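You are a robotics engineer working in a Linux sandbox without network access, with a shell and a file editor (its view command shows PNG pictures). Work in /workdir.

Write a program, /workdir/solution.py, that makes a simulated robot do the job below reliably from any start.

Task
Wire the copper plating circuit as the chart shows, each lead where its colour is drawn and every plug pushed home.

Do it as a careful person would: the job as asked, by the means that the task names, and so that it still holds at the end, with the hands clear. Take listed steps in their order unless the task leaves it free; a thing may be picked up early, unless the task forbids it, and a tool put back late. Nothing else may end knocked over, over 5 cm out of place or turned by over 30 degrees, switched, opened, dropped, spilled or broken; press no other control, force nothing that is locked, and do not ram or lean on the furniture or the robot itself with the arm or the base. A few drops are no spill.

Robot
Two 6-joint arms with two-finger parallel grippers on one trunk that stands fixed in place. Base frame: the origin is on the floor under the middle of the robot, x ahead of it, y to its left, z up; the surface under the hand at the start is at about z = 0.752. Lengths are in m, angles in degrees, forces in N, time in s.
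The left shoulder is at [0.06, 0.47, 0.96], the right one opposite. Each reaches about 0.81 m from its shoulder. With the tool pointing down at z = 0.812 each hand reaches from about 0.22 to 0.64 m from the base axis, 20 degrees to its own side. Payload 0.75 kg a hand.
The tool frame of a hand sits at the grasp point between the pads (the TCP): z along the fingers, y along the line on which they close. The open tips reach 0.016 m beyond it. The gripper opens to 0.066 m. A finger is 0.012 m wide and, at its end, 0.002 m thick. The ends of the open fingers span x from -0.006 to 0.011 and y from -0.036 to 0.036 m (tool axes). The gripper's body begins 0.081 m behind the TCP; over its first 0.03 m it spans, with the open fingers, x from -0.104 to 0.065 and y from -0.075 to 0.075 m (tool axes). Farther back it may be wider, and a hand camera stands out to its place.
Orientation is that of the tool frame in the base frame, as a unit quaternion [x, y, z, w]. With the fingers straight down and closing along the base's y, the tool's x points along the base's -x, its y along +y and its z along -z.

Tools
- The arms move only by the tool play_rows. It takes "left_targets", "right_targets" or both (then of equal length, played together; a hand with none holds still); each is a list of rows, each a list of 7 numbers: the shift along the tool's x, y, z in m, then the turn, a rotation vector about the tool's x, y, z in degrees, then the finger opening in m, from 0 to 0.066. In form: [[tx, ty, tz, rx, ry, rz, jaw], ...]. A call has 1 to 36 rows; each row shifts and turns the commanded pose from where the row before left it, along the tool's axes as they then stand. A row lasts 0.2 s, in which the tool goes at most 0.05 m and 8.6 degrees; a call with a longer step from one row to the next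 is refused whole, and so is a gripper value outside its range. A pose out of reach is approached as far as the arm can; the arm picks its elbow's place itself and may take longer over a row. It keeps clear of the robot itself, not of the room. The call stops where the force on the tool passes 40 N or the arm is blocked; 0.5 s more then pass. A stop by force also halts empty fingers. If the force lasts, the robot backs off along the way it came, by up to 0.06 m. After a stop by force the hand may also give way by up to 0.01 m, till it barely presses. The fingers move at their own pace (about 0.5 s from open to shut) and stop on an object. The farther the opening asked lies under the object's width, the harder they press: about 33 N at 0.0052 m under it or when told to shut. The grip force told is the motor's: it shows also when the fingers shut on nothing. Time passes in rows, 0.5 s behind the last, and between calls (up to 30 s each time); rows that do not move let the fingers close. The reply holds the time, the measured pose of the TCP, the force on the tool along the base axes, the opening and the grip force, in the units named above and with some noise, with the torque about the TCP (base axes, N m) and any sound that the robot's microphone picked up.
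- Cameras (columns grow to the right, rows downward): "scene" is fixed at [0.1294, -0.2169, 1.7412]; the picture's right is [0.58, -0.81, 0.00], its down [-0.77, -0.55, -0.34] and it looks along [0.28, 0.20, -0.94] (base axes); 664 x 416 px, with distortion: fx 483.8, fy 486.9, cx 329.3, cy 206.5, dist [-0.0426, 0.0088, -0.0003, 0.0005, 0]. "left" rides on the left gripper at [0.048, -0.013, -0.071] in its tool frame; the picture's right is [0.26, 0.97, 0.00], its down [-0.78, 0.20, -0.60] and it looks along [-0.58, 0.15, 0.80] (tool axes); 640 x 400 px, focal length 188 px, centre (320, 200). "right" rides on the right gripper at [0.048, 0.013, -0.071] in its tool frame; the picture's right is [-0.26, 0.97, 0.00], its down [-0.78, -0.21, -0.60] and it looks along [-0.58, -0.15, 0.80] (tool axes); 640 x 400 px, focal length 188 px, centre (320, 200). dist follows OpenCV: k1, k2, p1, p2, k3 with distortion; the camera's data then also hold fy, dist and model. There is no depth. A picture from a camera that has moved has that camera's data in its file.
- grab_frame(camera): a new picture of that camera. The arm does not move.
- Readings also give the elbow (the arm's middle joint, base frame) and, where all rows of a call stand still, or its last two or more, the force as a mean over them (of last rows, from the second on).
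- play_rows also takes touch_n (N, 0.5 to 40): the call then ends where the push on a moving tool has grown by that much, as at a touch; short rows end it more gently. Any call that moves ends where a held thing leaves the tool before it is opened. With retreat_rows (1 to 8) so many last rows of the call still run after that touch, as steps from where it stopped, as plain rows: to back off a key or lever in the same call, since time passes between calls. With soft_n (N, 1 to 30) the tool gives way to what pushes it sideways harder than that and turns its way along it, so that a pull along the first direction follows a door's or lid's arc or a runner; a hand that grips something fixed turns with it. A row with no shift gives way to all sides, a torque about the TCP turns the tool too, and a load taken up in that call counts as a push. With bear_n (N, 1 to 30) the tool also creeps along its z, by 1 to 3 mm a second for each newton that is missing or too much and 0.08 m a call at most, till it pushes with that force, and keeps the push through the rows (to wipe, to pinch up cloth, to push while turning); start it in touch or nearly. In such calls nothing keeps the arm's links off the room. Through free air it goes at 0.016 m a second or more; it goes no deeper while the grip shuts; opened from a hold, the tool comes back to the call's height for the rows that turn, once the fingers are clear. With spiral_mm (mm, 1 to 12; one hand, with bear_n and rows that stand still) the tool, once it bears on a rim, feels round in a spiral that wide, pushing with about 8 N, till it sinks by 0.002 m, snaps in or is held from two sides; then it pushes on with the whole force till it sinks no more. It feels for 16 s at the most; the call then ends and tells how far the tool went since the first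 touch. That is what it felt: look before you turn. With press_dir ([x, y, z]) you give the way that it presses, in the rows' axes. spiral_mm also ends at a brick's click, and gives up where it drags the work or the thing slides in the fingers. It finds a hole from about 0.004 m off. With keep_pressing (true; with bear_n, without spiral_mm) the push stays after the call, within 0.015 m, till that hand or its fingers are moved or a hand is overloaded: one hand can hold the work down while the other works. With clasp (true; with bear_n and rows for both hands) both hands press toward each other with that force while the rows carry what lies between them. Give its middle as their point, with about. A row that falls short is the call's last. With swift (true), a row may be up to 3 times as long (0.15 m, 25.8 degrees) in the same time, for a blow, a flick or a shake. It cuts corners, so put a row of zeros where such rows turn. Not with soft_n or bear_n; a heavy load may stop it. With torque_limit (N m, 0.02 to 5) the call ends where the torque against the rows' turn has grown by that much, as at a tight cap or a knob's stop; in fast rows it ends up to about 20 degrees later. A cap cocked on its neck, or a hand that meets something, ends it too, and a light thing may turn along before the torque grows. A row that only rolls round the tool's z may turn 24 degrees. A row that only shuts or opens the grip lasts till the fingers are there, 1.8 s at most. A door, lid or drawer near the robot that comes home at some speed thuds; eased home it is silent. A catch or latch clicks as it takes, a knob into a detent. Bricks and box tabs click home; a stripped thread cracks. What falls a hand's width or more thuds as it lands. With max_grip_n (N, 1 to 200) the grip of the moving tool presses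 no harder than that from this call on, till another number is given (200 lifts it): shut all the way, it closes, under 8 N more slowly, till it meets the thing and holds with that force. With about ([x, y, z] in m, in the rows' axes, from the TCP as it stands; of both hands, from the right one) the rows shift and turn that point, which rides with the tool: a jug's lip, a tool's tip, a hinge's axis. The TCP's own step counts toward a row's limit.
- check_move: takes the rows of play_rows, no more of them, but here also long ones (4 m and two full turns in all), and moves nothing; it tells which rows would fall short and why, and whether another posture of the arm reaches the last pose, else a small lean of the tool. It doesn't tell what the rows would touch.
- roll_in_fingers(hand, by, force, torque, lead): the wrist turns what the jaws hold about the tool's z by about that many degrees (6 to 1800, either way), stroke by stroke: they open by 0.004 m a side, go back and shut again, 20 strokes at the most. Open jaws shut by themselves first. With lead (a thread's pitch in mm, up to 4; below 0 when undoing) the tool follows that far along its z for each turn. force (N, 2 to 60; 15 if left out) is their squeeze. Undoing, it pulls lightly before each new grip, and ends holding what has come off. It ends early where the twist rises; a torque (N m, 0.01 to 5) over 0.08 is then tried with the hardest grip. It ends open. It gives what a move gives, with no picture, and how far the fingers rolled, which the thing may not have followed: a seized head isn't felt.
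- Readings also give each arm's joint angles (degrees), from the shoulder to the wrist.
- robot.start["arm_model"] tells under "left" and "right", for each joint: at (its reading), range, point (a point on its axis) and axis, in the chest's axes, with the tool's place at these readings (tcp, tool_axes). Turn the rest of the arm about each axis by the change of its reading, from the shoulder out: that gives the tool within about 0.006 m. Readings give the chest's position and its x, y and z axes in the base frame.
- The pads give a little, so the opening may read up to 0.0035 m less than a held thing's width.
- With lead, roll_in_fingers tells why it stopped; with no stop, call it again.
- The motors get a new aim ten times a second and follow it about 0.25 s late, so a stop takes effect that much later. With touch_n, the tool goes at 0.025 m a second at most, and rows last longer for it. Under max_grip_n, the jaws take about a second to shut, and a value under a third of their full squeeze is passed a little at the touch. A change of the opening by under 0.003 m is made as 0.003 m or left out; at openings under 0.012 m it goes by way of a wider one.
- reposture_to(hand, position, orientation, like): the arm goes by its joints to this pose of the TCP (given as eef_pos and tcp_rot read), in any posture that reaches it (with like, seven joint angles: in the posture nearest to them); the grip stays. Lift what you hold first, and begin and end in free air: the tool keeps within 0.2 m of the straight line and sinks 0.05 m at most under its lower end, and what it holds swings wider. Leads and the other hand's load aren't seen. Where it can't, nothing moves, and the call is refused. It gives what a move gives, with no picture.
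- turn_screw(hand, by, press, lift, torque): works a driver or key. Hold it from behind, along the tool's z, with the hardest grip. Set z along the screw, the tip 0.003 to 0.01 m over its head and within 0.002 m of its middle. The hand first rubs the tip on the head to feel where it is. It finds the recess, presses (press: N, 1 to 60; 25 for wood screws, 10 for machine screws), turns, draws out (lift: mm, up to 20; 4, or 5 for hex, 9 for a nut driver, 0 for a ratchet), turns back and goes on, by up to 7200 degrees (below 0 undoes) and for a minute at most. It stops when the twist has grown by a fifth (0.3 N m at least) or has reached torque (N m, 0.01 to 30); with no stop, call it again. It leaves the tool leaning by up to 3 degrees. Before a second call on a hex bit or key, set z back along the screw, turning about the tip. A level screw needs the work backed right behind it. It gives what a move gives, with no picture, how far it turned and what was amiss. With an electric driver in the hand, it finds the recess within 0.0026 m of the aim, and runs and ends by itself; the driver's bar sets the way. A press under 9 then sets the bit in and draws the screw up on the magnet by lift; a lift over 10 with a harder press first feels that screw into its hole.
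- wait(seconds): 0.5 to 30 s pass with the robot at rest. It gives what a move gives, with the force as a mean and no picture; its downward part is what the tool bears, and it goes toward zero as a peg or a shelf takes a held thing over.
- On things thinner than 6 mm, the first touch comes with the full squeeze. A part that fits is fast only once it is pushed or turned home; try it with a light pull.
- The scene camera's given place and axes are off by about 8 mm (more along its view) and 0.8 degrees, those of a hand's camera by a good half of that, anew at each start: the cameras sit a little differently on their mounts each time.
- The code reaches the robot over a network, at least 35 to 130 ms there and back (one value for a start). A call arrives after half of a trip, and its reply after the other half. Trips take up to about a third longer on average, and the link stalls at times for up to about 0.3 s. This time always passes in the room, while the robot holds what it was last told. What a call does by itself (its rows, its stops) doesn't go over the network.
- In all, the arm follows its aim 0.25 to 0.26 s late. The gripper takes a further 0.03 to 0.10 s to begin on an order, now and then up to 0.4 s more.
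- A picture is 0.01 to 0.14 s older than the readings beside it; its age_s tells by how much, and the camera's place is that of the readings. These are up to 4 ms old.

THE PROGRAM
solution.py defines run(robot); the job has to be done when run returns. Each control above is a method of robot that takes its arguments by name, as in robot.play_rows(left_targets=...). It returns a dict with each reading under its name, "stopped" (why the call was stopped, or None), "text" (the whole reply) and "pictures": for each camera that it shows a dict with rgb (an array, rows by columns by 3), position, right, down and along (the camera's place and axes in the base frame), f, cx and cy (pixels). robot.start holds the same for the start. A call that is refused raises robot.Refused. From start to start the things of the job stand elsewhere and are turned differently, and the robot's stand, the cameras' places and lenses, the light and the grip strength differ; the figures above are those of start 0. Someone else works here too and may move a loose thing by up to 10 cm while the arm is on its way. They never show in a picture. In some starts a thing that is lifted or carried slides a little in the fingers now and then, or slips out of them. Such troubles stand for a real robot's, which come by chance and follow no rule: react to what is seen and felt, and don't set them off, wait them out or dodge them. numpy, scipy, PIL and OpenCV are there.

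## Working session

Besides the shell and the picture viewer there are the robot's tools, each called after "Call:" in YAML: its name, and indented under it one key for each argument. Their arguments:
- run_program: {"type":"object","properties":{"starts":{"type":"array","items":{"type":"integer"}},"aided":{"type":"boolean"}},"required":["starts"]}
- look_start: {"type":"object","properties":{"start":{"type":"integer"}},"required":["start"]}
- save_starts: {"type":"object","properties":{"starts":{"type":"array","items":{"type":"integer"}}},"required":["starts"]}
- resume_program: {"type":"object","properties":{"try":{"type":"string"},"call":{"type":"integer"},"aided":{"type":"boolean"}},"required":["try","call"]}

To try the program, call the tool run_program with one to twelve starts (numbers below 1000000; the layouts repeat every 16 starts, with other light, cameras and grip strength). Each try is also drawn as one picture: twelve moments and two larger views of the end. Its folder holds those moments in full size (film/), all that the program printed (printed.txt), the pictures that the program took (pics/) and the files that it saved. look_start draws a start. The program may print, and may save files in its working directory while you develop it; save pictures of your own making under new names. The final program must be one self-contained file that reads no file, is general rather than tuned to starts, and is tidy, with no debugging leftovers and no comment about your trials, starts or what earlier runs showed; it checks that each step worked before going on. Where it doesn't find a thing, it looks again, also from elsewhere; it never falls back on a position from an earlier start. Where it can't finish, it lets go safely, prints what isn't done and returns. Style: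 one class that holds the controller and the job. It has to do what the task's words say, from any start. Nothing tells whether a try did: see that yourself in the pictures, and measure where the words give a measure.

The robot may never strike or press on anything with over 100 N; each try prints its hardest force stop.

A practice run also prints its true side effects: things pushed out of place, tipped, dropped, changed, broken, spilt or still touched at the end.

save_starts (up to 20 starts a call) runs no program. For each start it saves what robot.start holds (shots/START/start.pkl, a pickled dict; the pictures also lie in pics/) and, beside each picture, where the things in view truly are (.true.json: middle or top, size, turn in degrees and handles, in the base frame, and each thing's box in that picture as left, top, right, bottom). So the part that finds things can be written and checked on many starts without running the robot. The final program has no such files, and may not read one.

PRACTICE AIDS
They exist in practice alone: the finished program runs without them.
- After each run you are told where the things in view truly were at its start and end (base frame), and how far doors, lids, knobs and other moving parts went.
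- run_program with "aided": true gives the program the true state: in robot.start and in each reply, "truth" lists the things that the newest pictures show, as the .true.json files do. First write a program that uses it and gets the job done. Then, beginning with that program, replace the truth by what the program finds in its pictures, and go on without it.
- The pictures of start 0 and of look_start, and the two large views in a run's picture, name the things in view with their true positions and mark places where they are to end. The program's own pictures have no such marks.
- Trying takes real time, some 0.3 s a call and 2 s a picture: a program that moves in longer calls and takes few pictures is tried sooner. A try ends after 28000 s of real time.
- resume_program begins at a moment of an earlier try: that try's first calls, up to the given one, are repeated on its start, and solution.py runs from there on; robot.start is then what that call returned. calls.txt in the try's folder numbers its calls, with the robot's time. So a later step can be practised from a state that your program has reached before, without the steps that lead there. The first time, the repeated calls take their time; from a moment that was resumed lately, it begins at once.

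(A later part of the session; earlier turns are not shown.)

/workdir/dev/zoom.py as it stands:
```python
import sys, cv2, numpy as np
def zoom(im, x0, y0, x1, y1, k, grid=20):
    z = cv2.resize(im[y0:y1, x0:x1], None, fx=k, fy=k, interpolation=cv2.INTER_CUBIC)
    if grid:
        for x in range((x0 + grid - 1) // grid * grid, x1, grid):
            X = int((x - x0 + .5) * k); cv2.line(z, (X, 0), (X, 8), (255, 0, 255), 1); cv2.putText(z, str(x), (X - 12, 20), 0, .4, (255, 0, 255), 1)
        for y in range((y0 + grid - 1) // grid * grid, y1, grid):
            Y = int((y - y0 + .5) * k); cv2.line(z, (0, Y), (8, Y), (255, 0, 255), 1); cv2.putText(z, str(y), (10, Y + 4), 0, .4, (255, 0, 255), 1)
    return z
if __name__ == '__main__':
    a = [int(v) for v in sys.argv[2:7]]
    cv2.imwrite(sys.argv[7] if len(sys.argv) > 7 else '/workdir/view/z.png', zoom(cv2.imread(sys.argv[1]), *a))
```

```bash
cd /workdir; sed -e 's/ err .* F / F /' -e 's/ w 0.*//' runs/004_start5/printed.txt | cut -c1-150 | head -92
```

```text
left 6 dq [-0.33  0.91 -0.47 -0.04  0.07 -0.33] t 1.8 F [4.0, -2.7, 1.5] q [30.6, -14.0, 0.0, 111.3, 0.1, 83.3, 30.5]
right 8 dq [-0.12  0.52 -0.19  0.33 -0.44 -0.04] t 4.0 F [5.0, 1.6, 0.3] q [18.3, -19.2, 0.0, 115.8, 0.4, 83.3, 18.3]
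left 6 dq [-0.17 -1.06  0.64  0.12  0.23 -0.26] t 5.9 F [-3.3, 4.2, -1.4] q [52.9, -4.8, 0.0, 97.5, -8.1, 81.1, 53.8]
left 5 dq [-0.06 -0.74  0.56  0.08  0.29 -0.61] t 7.6 F [-2.1, 5.0, -1.4] q [63.2, 5.2, 0.0, 91.2, -14.5, 69.4, 47.1]
left 5 dq [-0.24 -0.84  0.68  0.34 -0.38 -0.44] t 9.3 F [-4.3, 5.1, -0.8] q [55.0, 21.1, 0.0, 78.2, -6.3, 72.1, 36.5]
left 5 dq [-0.13 -0.9   0.74 -0.08 -0.09  0.24] t 11.0 F [-4.2, 4.5, 0.4] q [48.8, 28.7, 0.0, 73.6, -7.8, 71.0, 50.5]
left 6 dq [-0.05 -0.46 -0.6   0.32  0.59 -0.59] t 13.0 F [1.0, -0.9, 2.1] q [54.8, 31.7, 0.0, 74.6, -22.3, 50.0, 46.3]
left 7 dq [-0.17  1.78 -0.49 -0.24  0.37  0.2 ] t 15.1 F [3.0, -6.0, -2.5] q [55.0, 30.6, 0.0, 96.5, -66.8, 43.2, 102.2]
left 6 dq [-0.02 -0.56  0.02 -0.2   0.71  0.45] t 17.0 F [-3.4, 5.7, 1.4] q [59.1, 40.0, 0.0, 75.3, -56.3, 36.1, 78.0]
left 5 dq [-0.18  2.09 -0.88 -0.69  0.25  0.66] t 18.7 F [4.5, -6.3, -3.2] q [57.2, 35.4, 0.0, 87.8, -63.5, 38.6, 92.3]
left 6 dq [ 0.27  1.94 -0.61  0.17  0.09  0.35] t 20.6 F [1.9, -6.1, -3.0] q [74.2, 30.2, 0.0, 97.5, -61.9, 57.0, 111.7]
left 6 dq [ 0.1  -0.54  0.18  0.37  0.86 -0.14] t 22.6 F [-1.8, 6.3, 1.6] q [75.1, 37.1, 0.0, 81.1, -60.8, 47.1, 93.4]
left 7 dq [-0.14  1.28 -0.32  0.26  0.39  0.  ] t 24.7 F [1.1, -5.7, -3.1] q [67.8, 14.8, 0.0, 123.1, -83.7, 35.1, 117.3]
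left 11 dq [-0.2  -0.78  0.41  0.44  0.01 -0.44] t 27.6 F [-2.6, 4.2, 0.4] q [54.5, 21.5, 0.0, 85.2, -9.1, 67.4, 57.6]
left 8 dq [-0.09  0.29 -0.46 -0.11 -0.26 -0.07] t 29.9 F [2.7, -1.0, 0.9] q [25.5, 21.8, 0.0, 90.5, 12.6, 94.8, 23.5]
left 5 dq [-0.1  -0.98 -0.29 -0.14  0.06 -0.08] t 31.6 F [0.8, -0.5, 2.1] q [25.5, 30.0, 0.0, 96.4, 12.8, 80.2, 20.2]
left 5 dq [-0.41  1.13 -0.26 -0.28  0.13  0.2 ] t 33.3 F [5.3, -2.2, -2.3] q [22.5, 22.1, 0.0, 117.6, 21.9, 66.1, 28.6]
left 8 dq [ 0.05 -0.73  0.19 -0.7   0.01  0.  ] t 35.7 F [-6.0, 3.6, 0.4] q [24.2, 40.0, 0.0, 80.6, 2.8, 88.8, 3.6]
left 8 dq [ 0.1   1.77 -0.58 -0.47 -0.04 -0.22] t 38.0 F [6.3, -3.0, -1.8] q [32.0, 34.4, 0.0, 81.9, -13.2, 91.8, -25.0]
left 11 dq [-0.07  0.96 -0.28 -0.33  0.49  0.59] t 40.9 F [3.9, -3.2, -1.5] q [29.6, 10.7, 0.0, 118.3, 0.4, 52.2, 28.8]
left 10 dq [ 0.07  0.92  0.6  -0.54 -0.31  0.58] t 43.6 F [0.1, -0.3, -3.6] q [29.4, 4.4, 0.0, 114.1, 0.6, 62.7, 88.9]
left 10 dq [ 0.28  0.67  0.67 -0.38 -0.09 -0.01] t 46.3 F [0.9, -0.1, -3.7] q [32.0, -6.5, 0.0, 104.6, 0.3, 83.2, 32.3]
right 8 dq [-0.42 -0.89  0.66  0.29  0.06 -0.47] t 48.6 F [-2.9, -3.7, -2.5] q [52.3, -4.6, 0.0, 97.6, -7.7, 80.9, 53.1]
right 5 dq [-0.04 -0.55  0.27  0.02  0.48  0.23] t 50.3 F [-1.4, -4.1, -1.2] q [63.1, 5.5, 0.0, 90.8, -14.4, 69.7, 46.8]
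right 5 dq [ 0.32 -0.74  0.69 -0.26 -0.4   0.51] t 52.0 F [-4.1, -6.7, -2.3] q [55.0, 21.2, 0.0, 78.2, -6.2, 72.1, 36.5]
right 5 dq [ 0.22 -0.58  0.28  0.03  0.49 -0.07] t 53.7 F [-3.5, -4.4, -0.8] q [48.9, 28.9, 0.0, 73.4, -7.9, 71.4, 50.7]
right 6 dq [-0.05 -0.53 -0.56  0.17  0.71  0.36] t 55.6 F [0.7, 0.6, 2.4] q [54.7, 31.7, 0.0, 74.5, -21.9, 50.2, 46.1]
right 7 dq [ 0.18  1.48 -0.56  0.92  0.31 -0.72] t 57.7 F [3.7, 5.8, -2.9] q [55.1, 30.3, 0.0, 96.5, -66.3, 43.1, 101.8]
right 6 dq [-0.08 -0.56  0.6  -0.26  0.27  0.56] t 59.7 F [-3.2, -4.8, 0.3] q [59.0, 40.0, 0.0, 75.8, -56.5, 35.7, 78.7]
right 5 dq [ 0.19  1.66 -0.5   0.27  0.   -0.23] t 61.4 F [4.0, 5.4, -3.5] q [57.2, 35.1, 0.0, 88.2, -64.2, 38.3, 93.0]
right 6 dq [-0.22  1.22 -0.05 -0.31 -0.33  0.04] t 63.3 F [2.1, 5.2, -2.5] q [74.2, 29.5, 0.0, 98.0, -62.0, 56.6, 112.0]
right 6 dq [-0.07 -0.45  0.58 -0.75  0.55  0.51] t 65.2 F [-2.0, -6.7, 1.1] q [75.1, 37.1, 0.0, 81.5, -61.1, 46.8, 93.7]
right 7 dq [ 0.34  1.18 -0.57  0.39  0.61 -0.5 ] t 67.3 F [1.2, 5.2, -1.3] q [68.0, 14.7, 0.0, 122.9, -83.3, 35.3, 117.1]
right 11 dq [ 0.33 -0.69  0.49 -0.19 -0.12  0.5 ] t 70.2 F [-4.2, -6.5, -1.4] q [54.7, 21.6, 0.0, 85.3, -8.9, 67.3, 57.7]
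right 8 dq [ 0.18 -0.64 -0.31 -0.06 -0.17  0.05] t 72.5 F [-1.4, 1.0, 1.0] q [25.5, 20.9, 0.0, 90.6, 12.4, 94.9, 23.4]
right 5 dq [ 0.05 -0.6  -0.49  0.07  0.42  0.07] t 74.2 F [2.0, 1.5, 2.1] q [25.4, 30.4, 0.0, 96.2, 12.7, 80.5, 20.1]
right 5 dq [ 0.23  1.17 -0.44  0.37  0.52 -0.83] t 75.9 F [3.5, 2.5, -2.3] q [22.3, 22.1, 0.0, 117.5, 22.0, 66.5, 28.0]
right 8 dq [-0.12 -0.65  0.54  0.62 -0.4   0.17] t 78.2 F [-5.7, -2.5, 1.5] q [24.1, 40.1, 0.0, 81.0, 2.7, 88.4, 3.8]
right 8 dq [-0.19  1.46 -0.32  0.36 -0.16 -0.1 ] t 80.5 F [3.3, 2.5, -2.1] q [31.8, 34.1, 0.0, 82.1, -13.2, 91.7, -25.3]
right 11 dq [-0.02  0.9  -0.35  0.51  0.4  -0.68] t 83.5 F [5.5, 3.4, -1.4] q [29.5, 10.6, 0.0, 118.2, 0.5, 52.1, 28.8]
right 10 dq [-0.01  0.93  0.57  0.41 -0.09 -0.45] t 86.2 F [-0.4, 1.1, -4.0] q [29.5, 4.4, 0.0, 114.1, 0.5, 62.9, 89.0]
right 10 dq [-0.33  0.38  0.81  0.39 -0.35  0.08] t 88.9 F [-1.0, -0.7, -2.6] q [31.8, -6.9, 0.0, 104.8, 0.4, 82.9, 32.2]
right 11 dq [ 0.03 -0.63  0.47  0.19  0.81 -0.02] t 91.8 F [-2.8, -5.2, 1.1] q [57.0, 29.0, 0.0, 87.0, -58.0, 42.0, 85.1]
sweep
right 2 dq [-0.15 -0.26  0.    0.12  0.29 -0.17] t 92.8 F [1.0, 0.7, 0.4] q [57.2, 29.1, 0.0, 87.0, -58.0, 41.8, 85.5]
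right 2 dq [ 0.01  0.09 -0.13 -0.29  0.27  0.14] t 93.8 F [0.6, 1.1, 1.2] q [57.6, 29.1, 0.0, 87.1, -57.8, 41.9, 85.8]
right 2 dq [-0.05  0.37  0.1  -0.51 -0.13  0.51] t 94.9 F [2.8, 3.8, 0.5] q [57.8, 29.1, 0.0, 87.6, -57.8, 42.0, 86.5]
right 2 dq [-0.14  0.65  0.11 -0.17 -0.31  0.02] t 95.9 F [3.2, 4.2, -0.2] q [58.1, 29.1, 0.0, 88.0, -57.5, 42.0, 86.7]
right 2 dq [-0.02  1.06 -0.19 -0.13  0.18 -0.14] t 96.9 F [2.5, 3.1, -1.5] q [58.5, 29.1, 0.0, 88.0, -56.7, 42.8, 86.6]
right 2 dq [-0.04  1.47 -0.55  0.49  0.33 -0.59] t 97.9 F [3.6, 6.3, -1.7] q [59.0, 29.1, 0.0, 88.2, -56.0, 43.5, 86.8]
right 2 dq [-0.11  1.38 -0.02 -0.23 -0.16  0.03] t 98.9 F [3.6, 4.8, -1.9] q [59.4, 28.5, 0.0, 89.1, -56.0, 43.5, 87.7]
right 2 dq [ 0.21  1.03  0.35 -0.16  0.19  0.36] t 99.9 F [0.2, -0.5, -2.5] q [59.4, 28.5, 0.0, 89.1, -56.1, 43.5, 87.5]
right 2 dq [ 0.29  0.7   0.4  -0.12  0.44  0.42] t 100.9 F [0.4, 2.2, -1.9] q [59.2, 28.4, 0.0, 89.0, -56.5, 43.4, 87.5]
right 2 dq [0.24 0.33 0.67 0.25 0.34 0.2 ] t 101.9 F [-3.1, -2.3, -0.9] q [58.9, 28.4, 0.0, 88.9, -56.6, 43.2, 87.1]
right 2 dq [ 0.25  0.03  0.78 -0.03  0.16  0.63] t 102.9 F [-3.7, -3.5, -0.9] q [58.6, 28.4, 0.0, 88.7, -57.0, 42.7, 87.1]
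right 2 dq [ 0.38 -0.24  0.88 -0.29  0.23  0.94] t 103.9 F [-2.9, -5.3, 0.2] q [58.4, 28.4, 0.0, 88.5, -57.5, 42.4, 87.1]
right 2 dq [ 0.19 -0.49  0.28  0.49  0.58 -0.28] t 104.9 F [-3.3, -3.6, 0.6] q [57.9, 28.4, 0.0, 87.8, -57.2, 42.3, 85.7]
right 2 dq [ 0.2  -0.67  0.37  0.53  0.39 -0.16] t 105.9 F [-2.8, -3.4, 0.4] q [57.6, 28.5, 0.0, 87.5, -57.5, 41.9, 85.6]
right 2 dq [ 0.21 -0.7   0.52  0.55  0.4  -0.3 ] t 106.9 F [-3.9, -4.7, 0.7] q [57.2, 28.9, 0.0, 87.2, -57.9, 41.5, 85.1]
right 2 dq [ 0.18 -0.74  0.64  0.55  0.02  0.1 ] t 107.9 F [-3.7, -6.0, 0.5] q [56.8, 29.3, 0.0, 86.8, -58.1, 40.9, 84.9]
right 2 dq [ 0.33 -0.66  0.65 -0.06  0.43  0.34] t 108.9 F [-4.5, -5.2, 1.3] q [56.5, 29.8, 0.0, 86.5, -59.1, 40.7, 84.7]
right 2 dq [ 0.18 -0.75  0.78 -0.05  0.12  0.69] t 109.9 F [-4.1, -4.5, 0.5] q [56.0, 30.0, 0.0, 86.2, -59.4, 40.1, 84.4]
right 2 dq [ 0.19 -0.62  0.38  0.34  0.24 -0.26] t 110.9 F [-2.7, -4.2, -0.2] q [55.9, 30.3, 0.0, 85.8, -59.4, 40.1, 83.8]
right 2 dq [ 0.2  -0.54  0.36  0.39  0.35 -0.21] t 112.0 F [-5.4, -5.3, 1.2] q [55.8, 30.4, 0.0, 85.7, -59.4, 40.0, 83.7]
right 2 dq [ 0.21 -0.57  0.41  0.47  0.37 -0.13] t 113.0 F [-3.5, -5.2, 1.3] q [55.7, 30.6, 0.0, 85.6, -59.4, 40.0, 83.7]
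right 2 dq [ 0.17 -0.63  0.52  0.37  0.33  0.06] t 114.0 F [-3.3, -4.7, 1.4] q [55.6, 30.6, 0.0, 85.5, -59.4, 40.0, 83.6]
right 2 dq [-0.17  1.06 -0.33  0.28  0.11 -0.41] t 115.2 F [3.6, 5.3, -1.2] q [56.9, 30.7, 0.0, 86.3, -58.1, 41.3, 84.9]
right 15 dq [ 0.1   1.23 -0.26  0.33 -0.28 -0.12] t 118.8 F [5.7, 2.4, -2.4] q [25.5, 25.1, 0.0, 93.1, 12.7, 90.0, 22.2]
sweep
right 2 dq [-0.18  1.25 -0.25  0.18 -0.27 -0.41] t 119.8 F [4.5, 2.5, -1.3] q [25.6, 24.9, 0.0, 93.4, 12.9, 90.4, 22.3]
right 2 dq [-0.21  1.29 -0.24  0.11 -0.34 -0.6 ] t 120.8 F [5.5, 2.4, -1.5] q [25.8, 24.6, 0.0, 93.6, 13.1, 90.7, 22.4]
right 2 dq [-0.24  1.39 -0.34  0.11 -0.29 -0.67] t 121.9 F [5.6, 3.1, -1.9] q [26.1, 24.4, 0.0, 93.9, 13.4, 91.0, 22.6]
right 2 dq [-0.3   1.27 -0.28  0.17 -0.28 -0.77] t 122.9 F [4.6, 1.4, -1.8] q [26.4, 24.0, 0.0, 94.2, 13.7, 91.3, 22.9]
right 2 dq [-0.36  1.04  0.14  0.2  -0.66 -0.49] t 123.8 F [5.5, 2.7, -2.4] q [26.7, 23.4, 0.0, 95.0, 14.2, 91.4, 23.6]
right 2 dq [-0.32  0.98  0.06  0.07 -0.65 -0.44] t 124.9 F [5.1, 0.7, -1.4] q [27.1, 22.8, 0.0, 95.4, 14.5, 91.7, 24.0]
right 2 dq [-0.36  1.14 -0.17  0.17 -0.42 -0.4 ] t 125.9 F [5.1, 1.8, -1.5] q [27.6, 22.5, 0.0, 95.7, 15.1, 92.4, 24.5]
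right 2 dq [-0.09  0.79  0.18  0.45 -0.12 -0.13] t 126.9 F [0.9, 0.1, -2.1] q [27.6, 22.5, 0.0, 95.7, 15.0, 92.4, 24.5]
right 2 dq [0.11 0.4  0.51 0.32 0.02 0.03] t 128.0 F [-0.6, -0.3, -1.2] q [27.4, 22.4, 0.0, 95.7, 14.6, 92.3, 24.4]
right 2 dq [ 0.08  0.09  0.67  0.44  0.05 -0.08] t 128.9 F [-2.6, -0.5, -1.0] q [27.1, 22.4, 0.0, 95.6, 14.5, 92.0, 23.9]
right 2 dq [ 0.04 -0.19  0.55  0.34  0.27  0.02] t 130.0 F [-3.2, -1.4, -0.7] q [26.8, 22.4, 0.0, 95.2, 14.0, 91.9, 23.8]
right 2 dq [ 0.03 -0.54  0.54  0.48  0.21 -0.07] t 131.0 F [-4.2, -1.6, 0.8] q [26.5, 22.4, 0.0, 94.8, 13.8, 91.6, 23.4]
right 2 dq [ 0.08 -0.84  0.64  0.45  0.06 -0.08] t 132.0 F [-5.1, -1.6, 0.5] q [26.2, 22.4, 0.0, 94.6, 13.6, 91.2, 23.0]
right 2 dq [ 0.17 -0.55  0.26  0.47  0.43 -0.03] t 133.0 F [-5.4, -2.4, 0.1] q [26.0, 23.0, 0.0, 94.0, 13.3, 91.2, 22.8]
right 2 dq [ 0.16 -0.61  0.51  0.24  0.14 -0.23] t 134.0 F [-3.6, -1.7, 0.8] q [25.6, 23.3, 0.0, 93.8, 12.7, 90.5, 22.2]
right 2 dq [ 0.13 -0.58  0.42  0.39  0.45 -0.08] t 135.0 F [-5.9, -2.0, 1.5] q [25.2, 23.7, 0.0, 93.3, 12.3, 90.5, 21.9]
right 2 dq [ 0.05 -0.63  0.61  0.57  0.31 -0.3 ] t 136.0 F [-6.0, -2.5, 0.1] q [24.7, 24.0, 0.0, 93.1, 12.1, 89.8, 21.3]
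right 2 dq [ 0.21 -0.61  0.43  0.44  0.41 -0.01] t 137.0 F [-4.3, -1.1, -0.6] q [24.4, 24.4, 0.0, 92.6, 11.7, 89.5, 21.1]
right 2 dq [ 0.17 -0.57  0.32  0.54  0.46 -0.05] t 138.0 F [-5.7, -1.7, 0.8] q [24.3, 24.6, 0.0, 92.4, 11.6, 89.5, 21.0]
right 2 dq [ 0.07 -0.42  0.23  0.44  0.58 -0.11] t 139.0 F [-5.4, -2.4, 1.1] q [24.1, 24.8, 0.0, 92.2, 11.5, 89.5, 20.8]
right 2 dq [ 0.11 -0.51  0.31  0.48  0.61 -0.06] t 140.1 F [-5.4, -2.0, 0.3] q [24.0, 24.9, 0.0, 92.2, 11.4, 89.4, 20.7]
right 2 dq [ 0.22 -0.57  0.39  0.24  0.19 -0.04] t 141.0 F [-3.3, -1.4, 1.7] q [24.0, 24.9, 0.0, 92.1, 11.0, 89.0, 20.8]
right 3 dq [-0.24  1.06 -0.12  0.04 -0.28 -0.27] t 142.2 F [4.7, 1.6, -1.5] q [25.2, 24.9, 0.0, 93.3, 12.5, 90.0, 22.1]
```

```bash
cd /workdir; python3 -c "
import pickle,numpy as np,cv2
L=pickle.load(open('runs/004_start5/log.pkl','rb'))
G=[l['pic']['rgb'][::-1,::-1] for l in L if l['tag']=='grip']
print(len(G))
G=[cv2.resize(g[90:400,170:470],None,fx=2,fy=2,interpolation=cv2.INTER_CUBIC) for g in G]
cv2.imwrite('view/a.png',np.vstack([np.hstack([G[i] for i in r]) for r in [(0,2,5),(7,8,12)]])[:,:,::-1])
"
```

```text
13
```

View /workdir/view/a.png

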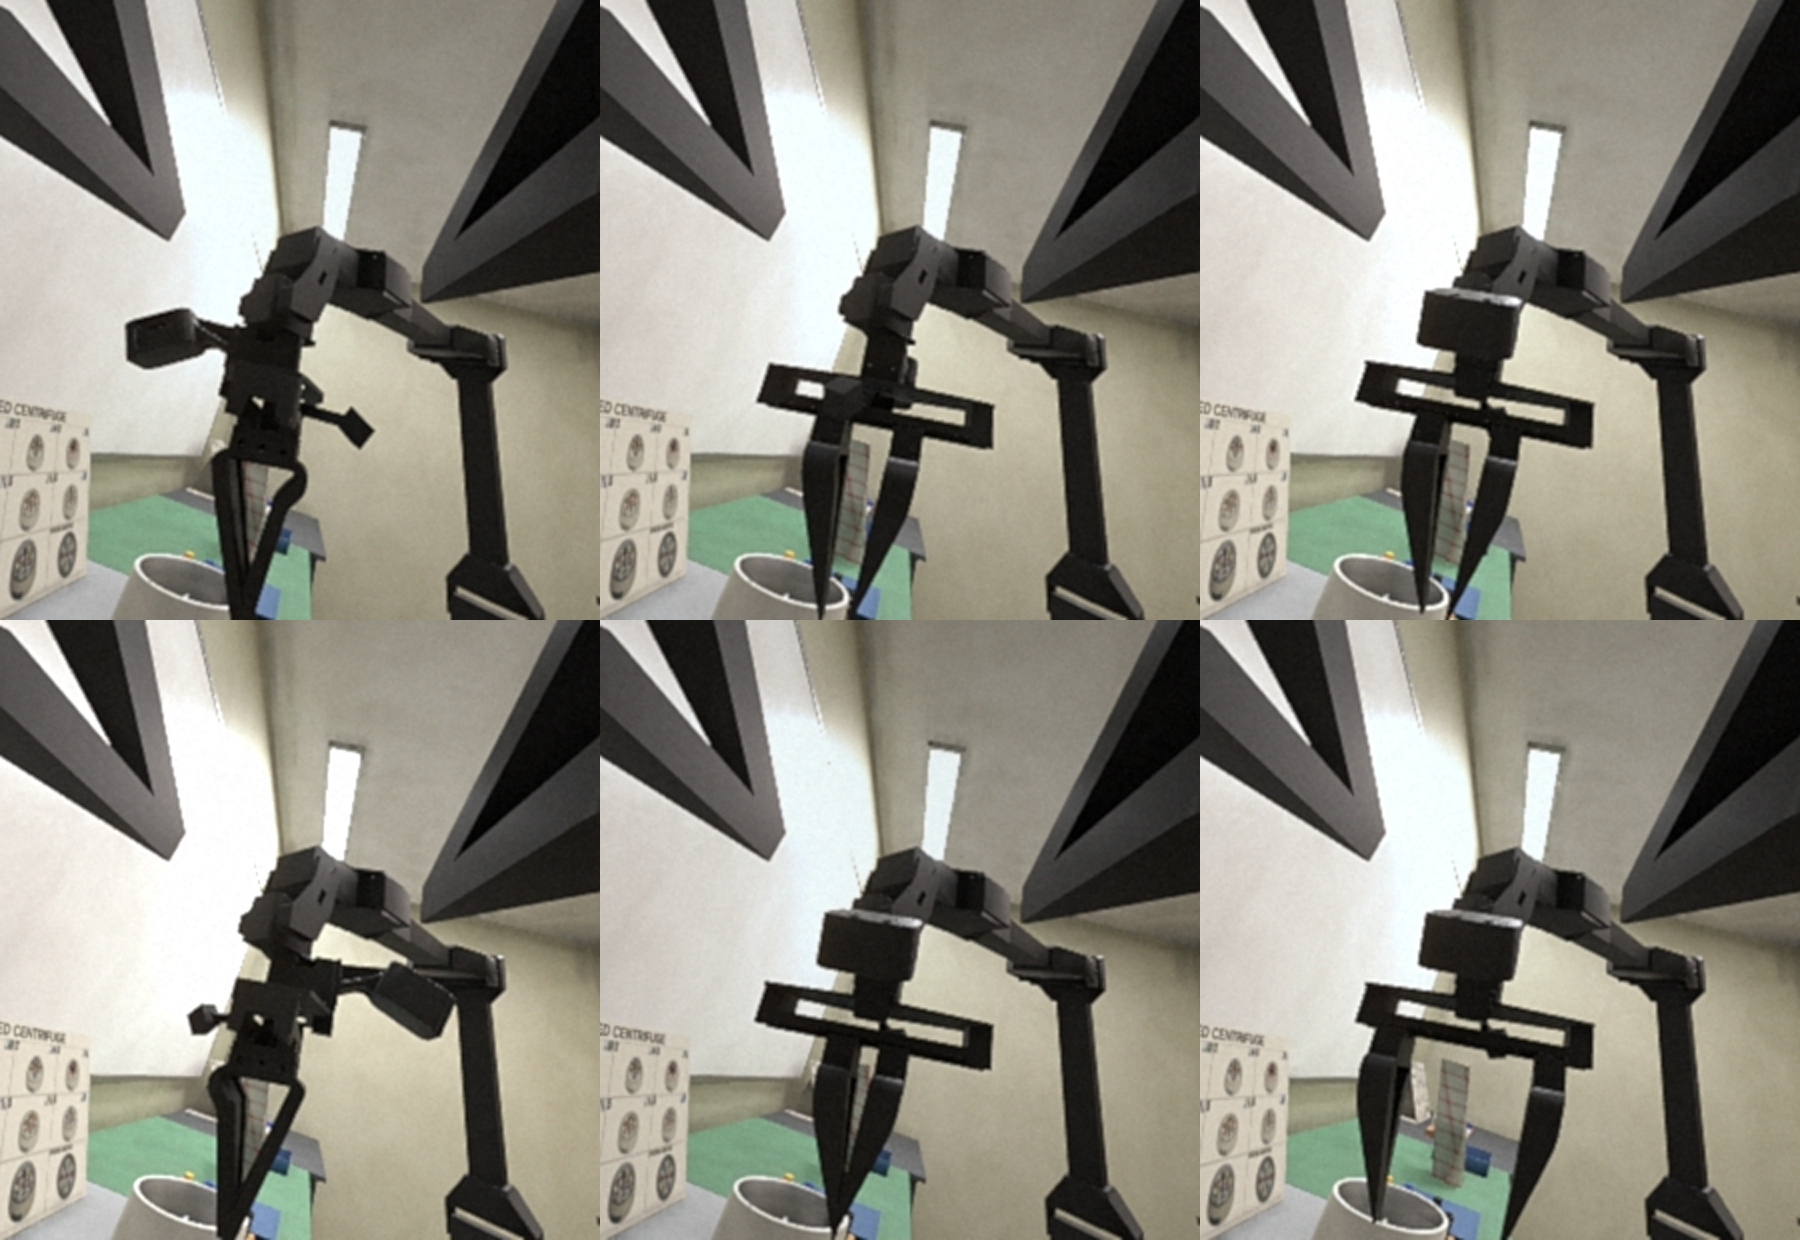

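```bash
cd /workdir; python3 -c "
import pickle,numpy as np,cv2,sys
sys.path.insert(0,'dev')
from zoom import zoom
L=pickle.load(open('runs/004_start5/log.pkl','rb'))
G=[l for l in L if l['tag']=='jaw']
print([g['last']['right_gripper_width'] for g in G])
def br(im): return (255*(im/255.)**0.5).astype(np.uint8)
cv2.imwrite('view/a.png',np.vstack([zoom(br(G[i]['pic']['rgb']),0,110,640,400,3) for i in (5,2)])[:,:,::-1])
"
```

```text
[0.0126, 0.0, 0.02, 0.0299, 0.0451, 0.066]
```

View /workdir/view/a.png

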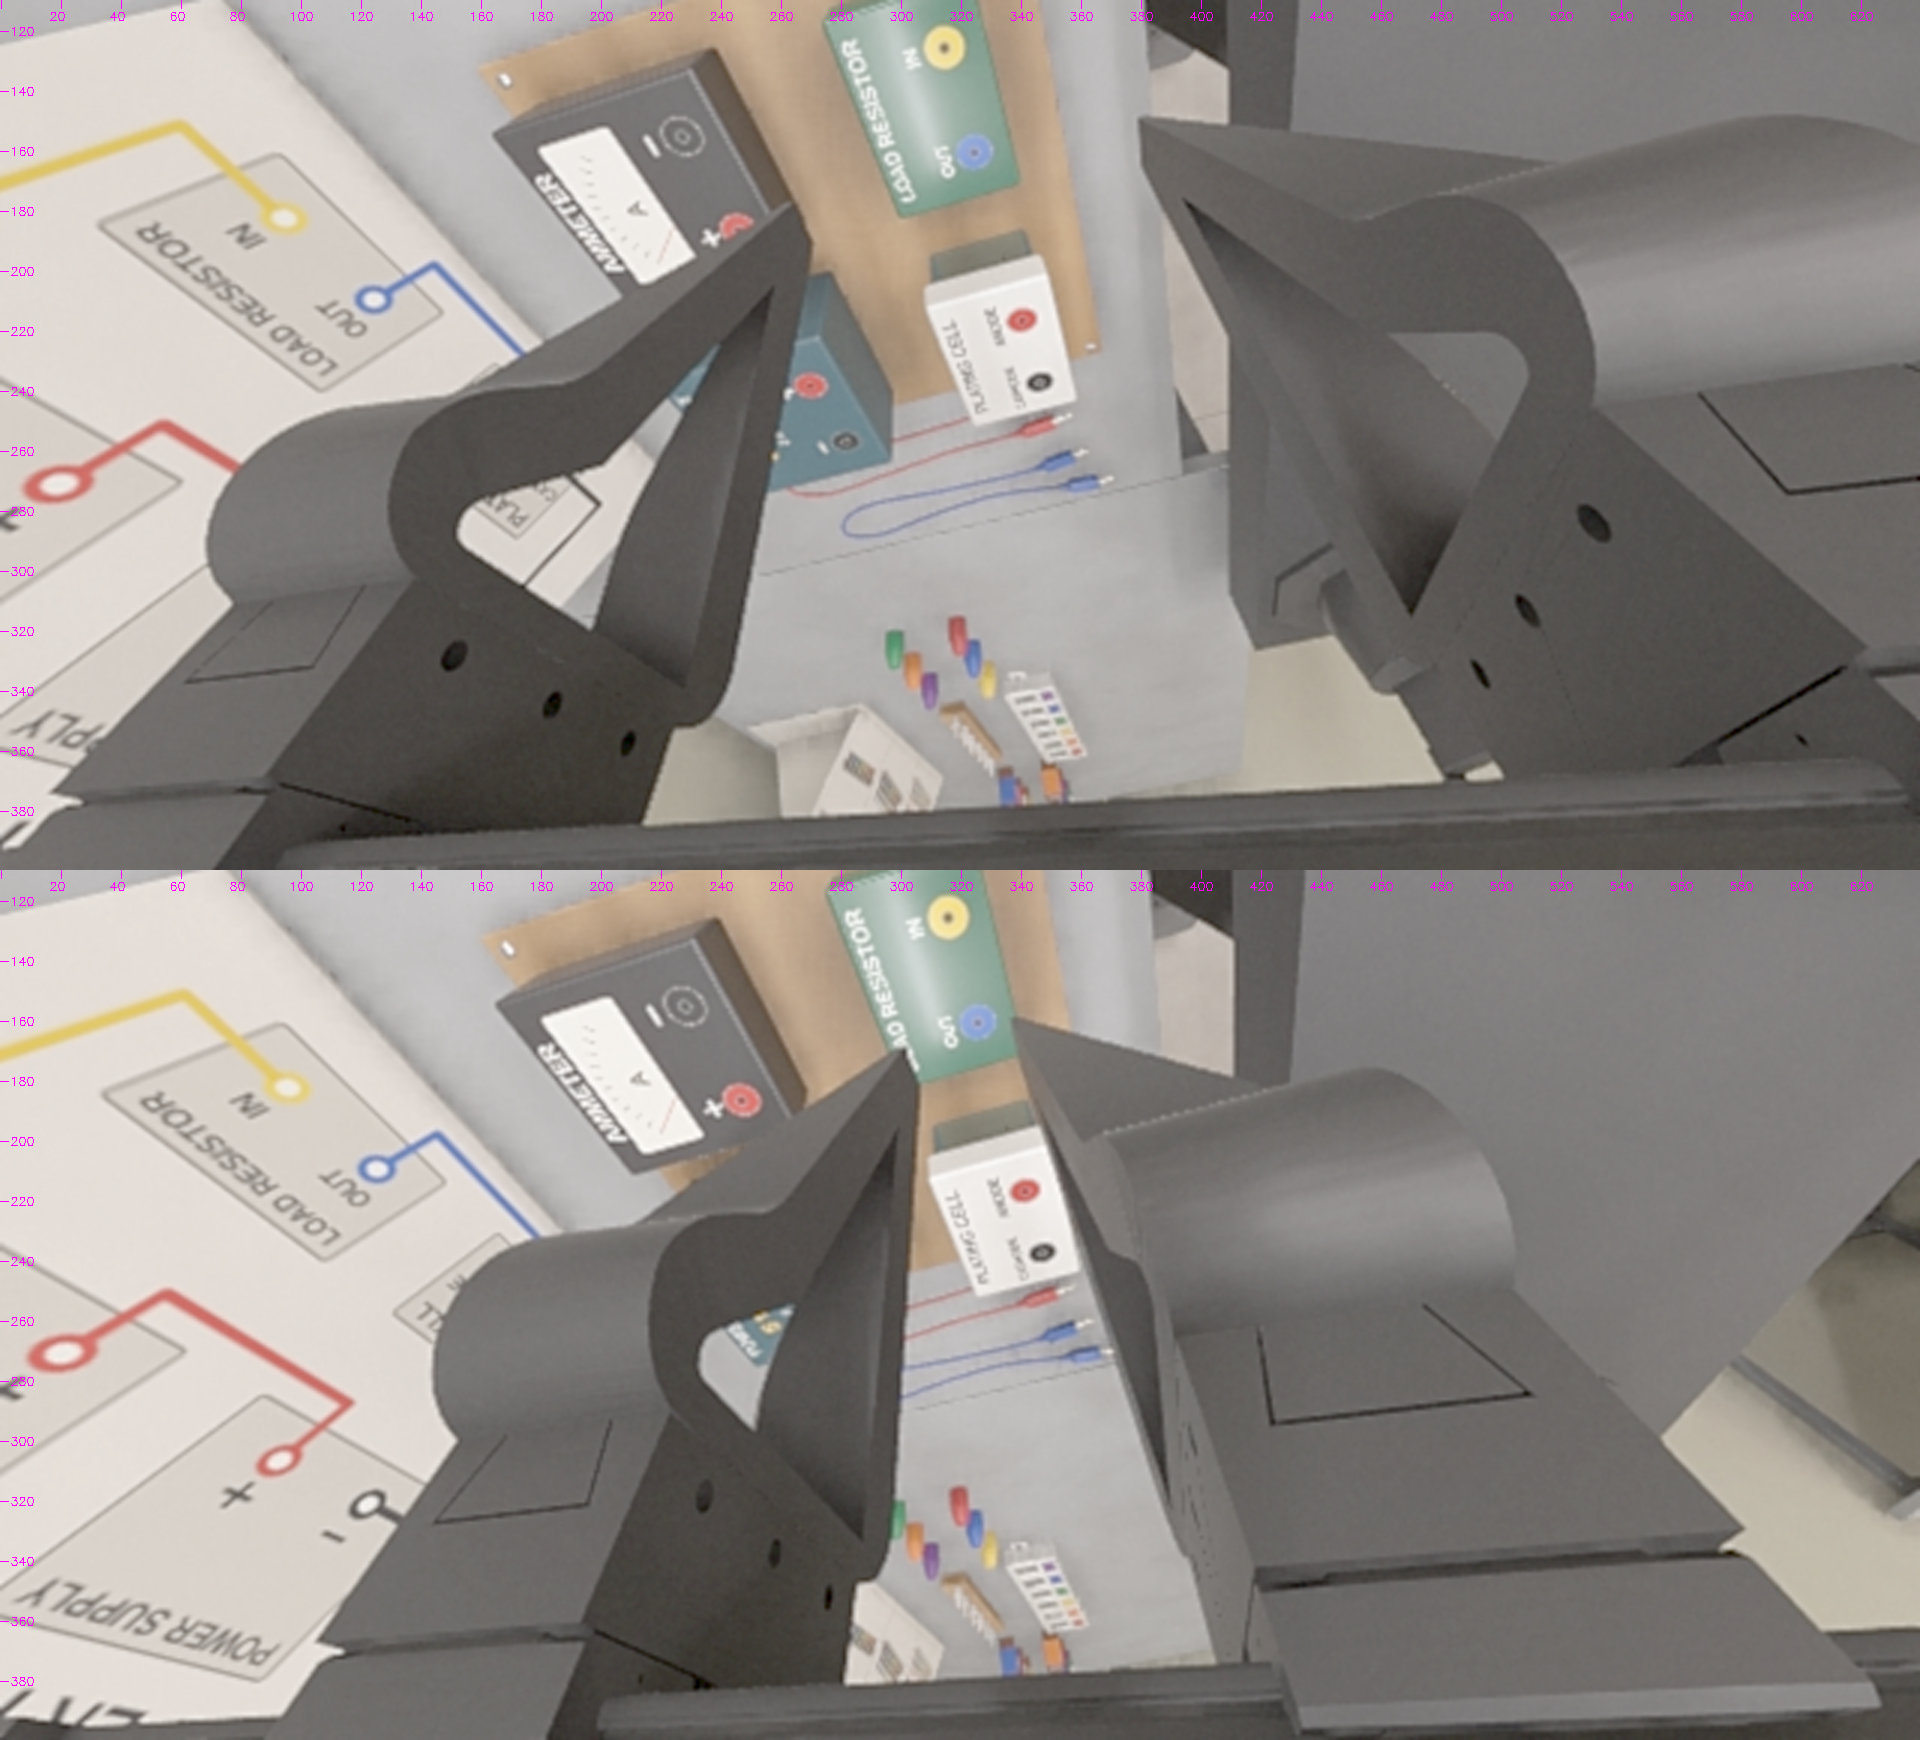

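```bash
cd /workdir; cat > dev/fing.py <<'EOF'
import numpy as np
from scipy.optimize import least_squares
from scipy.spatial.transform import Rotation as Rot
N=None
O=dict(A=[(793,203),(1141,118),(905,177),(1014,148)],B=[(812,240),(1142,163),(921,213),(1027,190)],C=[(731,682),N,(891,670),N],
D=[(773,286),(1184,198),(896,260),N],E=[(686,686),(1411,615),(864,668),N],F=[(570,382),(1357,222),(768,342),(1085,272)],
G=[(388,505),(1595,375),(649,460),(1171,450)],H=[(416,579),(1594,408),(672,545),(1172,462)],I=[(234,602),N,(458,567),(1514,420)],
J=[(272,780),(1866,652),(585,757),(1255,698)],K=[(52,795),N,(322,770),(1746,656)],M=[(452,396),(1560,163),(635,351),(1265,215)],
N=[(350,405),(1790,115),(550,365),(1370,197)],O=[(206,545),N,(433,495),(1516,385)],P=[(672,728),N,(857,713),N],Q=[(480,392),(1455,196),(715,345),(1095,268)],
W=[(604,464),(1392,332),(793,432),N],X=[(457,532),(1529,375),(698,490),N])
Rc=np.array([[-.2565,.9665,0],[-.7760,-.2059,-.5962],[-.5762,-.1529,.8029]]);pc=np.array([.048,.0127,-.071])
def res(v):
    out=list(v[:3]/.003)+list(v[3:6]/.005);P=v[6:].reshape(-1,3);R=Rot.from_rotvec(v[3:6]).as_matrix()@Rc
    for (k,ob),p in zip(O.items(),P):
        for o,w,s in zip(ob,(.066,.066,.02,.02),(-1,1,-1,1)):
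            if o is None: continue
            q=R@(np.array([p[0],s*(w/2+p[1]),p[2]])-pc-v[:3])
            out+=list((q[:2]/q[2]*188.2+[319.5,199.5]-(np.array(o)/3-.5+[0,110]))/(.5 if k in 'ABCDEFHIJK' else 2))
        if k in 'CDEFGHPQWX': out.append(p[1]/.0003)
    return np.array(out)
r=least_squares(res,np.r_[np.zeros(6),np.tile([0,0,-.01],len(O))])
print(np.round(r.x[:6]*1000,1),np.sqrt(np.mean(r.fun**2)))
for k,p in zip(O,r.x[6:].reshape(-1,3)):print(k,np.round(p*1000,1))
EOF
python3 dev/fing.py
```

```text
[-0.  -0.2 -0.   1.4  4.   3.3] 4.0459837692307214
A [ 3.5  0.3 24.2]
B [-6.2  0.5 26. ]
C [-21.8   2.5 -46.7]
D [-0.5  0.6  2.9]
E [-14.8   3.5 -48.9]
F [ 16.4   4.4 -31.8]
G [ 21.4   3.4 -51.3]
H [ 15.6   6.6 -50.6]
I [ 14.9  26.2 -50.1]
J [ 14.5   7.4 -62. ]
K [ 14.7  26.4 -61.9]
M [ 16.2  21.1 -29. ]
N [ 20.7  26.8 -34.6]
O [ 18.7  26.1 -48.5]
P [-10.3   0.3 -53.9]
Q [ 24.4   2.3 -41.1]
W [ 12.6   0.7 -40.4]
X [ 20.    1.  -50.7]
```

```bash
cd /workdir; sed -i "/if k in 'CDEFGHPQWX'/d" dev/fing.py; python3 dev/fing.py
```

```text
[0.  0.2 0.  1.5 5.4 2.1] 1.70426652869277
A [ 2.9  0.6 25.5]
B [-6.9  0.8 27.2]
C [-32.1   7.9 -43.1]
D [-2.9  2.1  6.5]
E [-21.6   7.  -46.5]
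F [ 15.3   5.6 -30.4]
G [ 17.8   7.7 -48.6]
H [ 14.6   7.7 -50. ]
I [ 14.5  26.8 -49.8]
J [ 14.1   7.9 -61.9]
K [ 14.2  27.  -61.8]
M [ 15.8  21.8 -28.5]
N [ 20.3  27.6 -34.2]
O [ 18.2  26.8 -48.2]
P [-22.7   7.8 -50.3]
Q [ 21.4   6.3 -37.3]
W [  3.6   8.6 -32.4]
X [ 14.2   7.1 -46.4]
```

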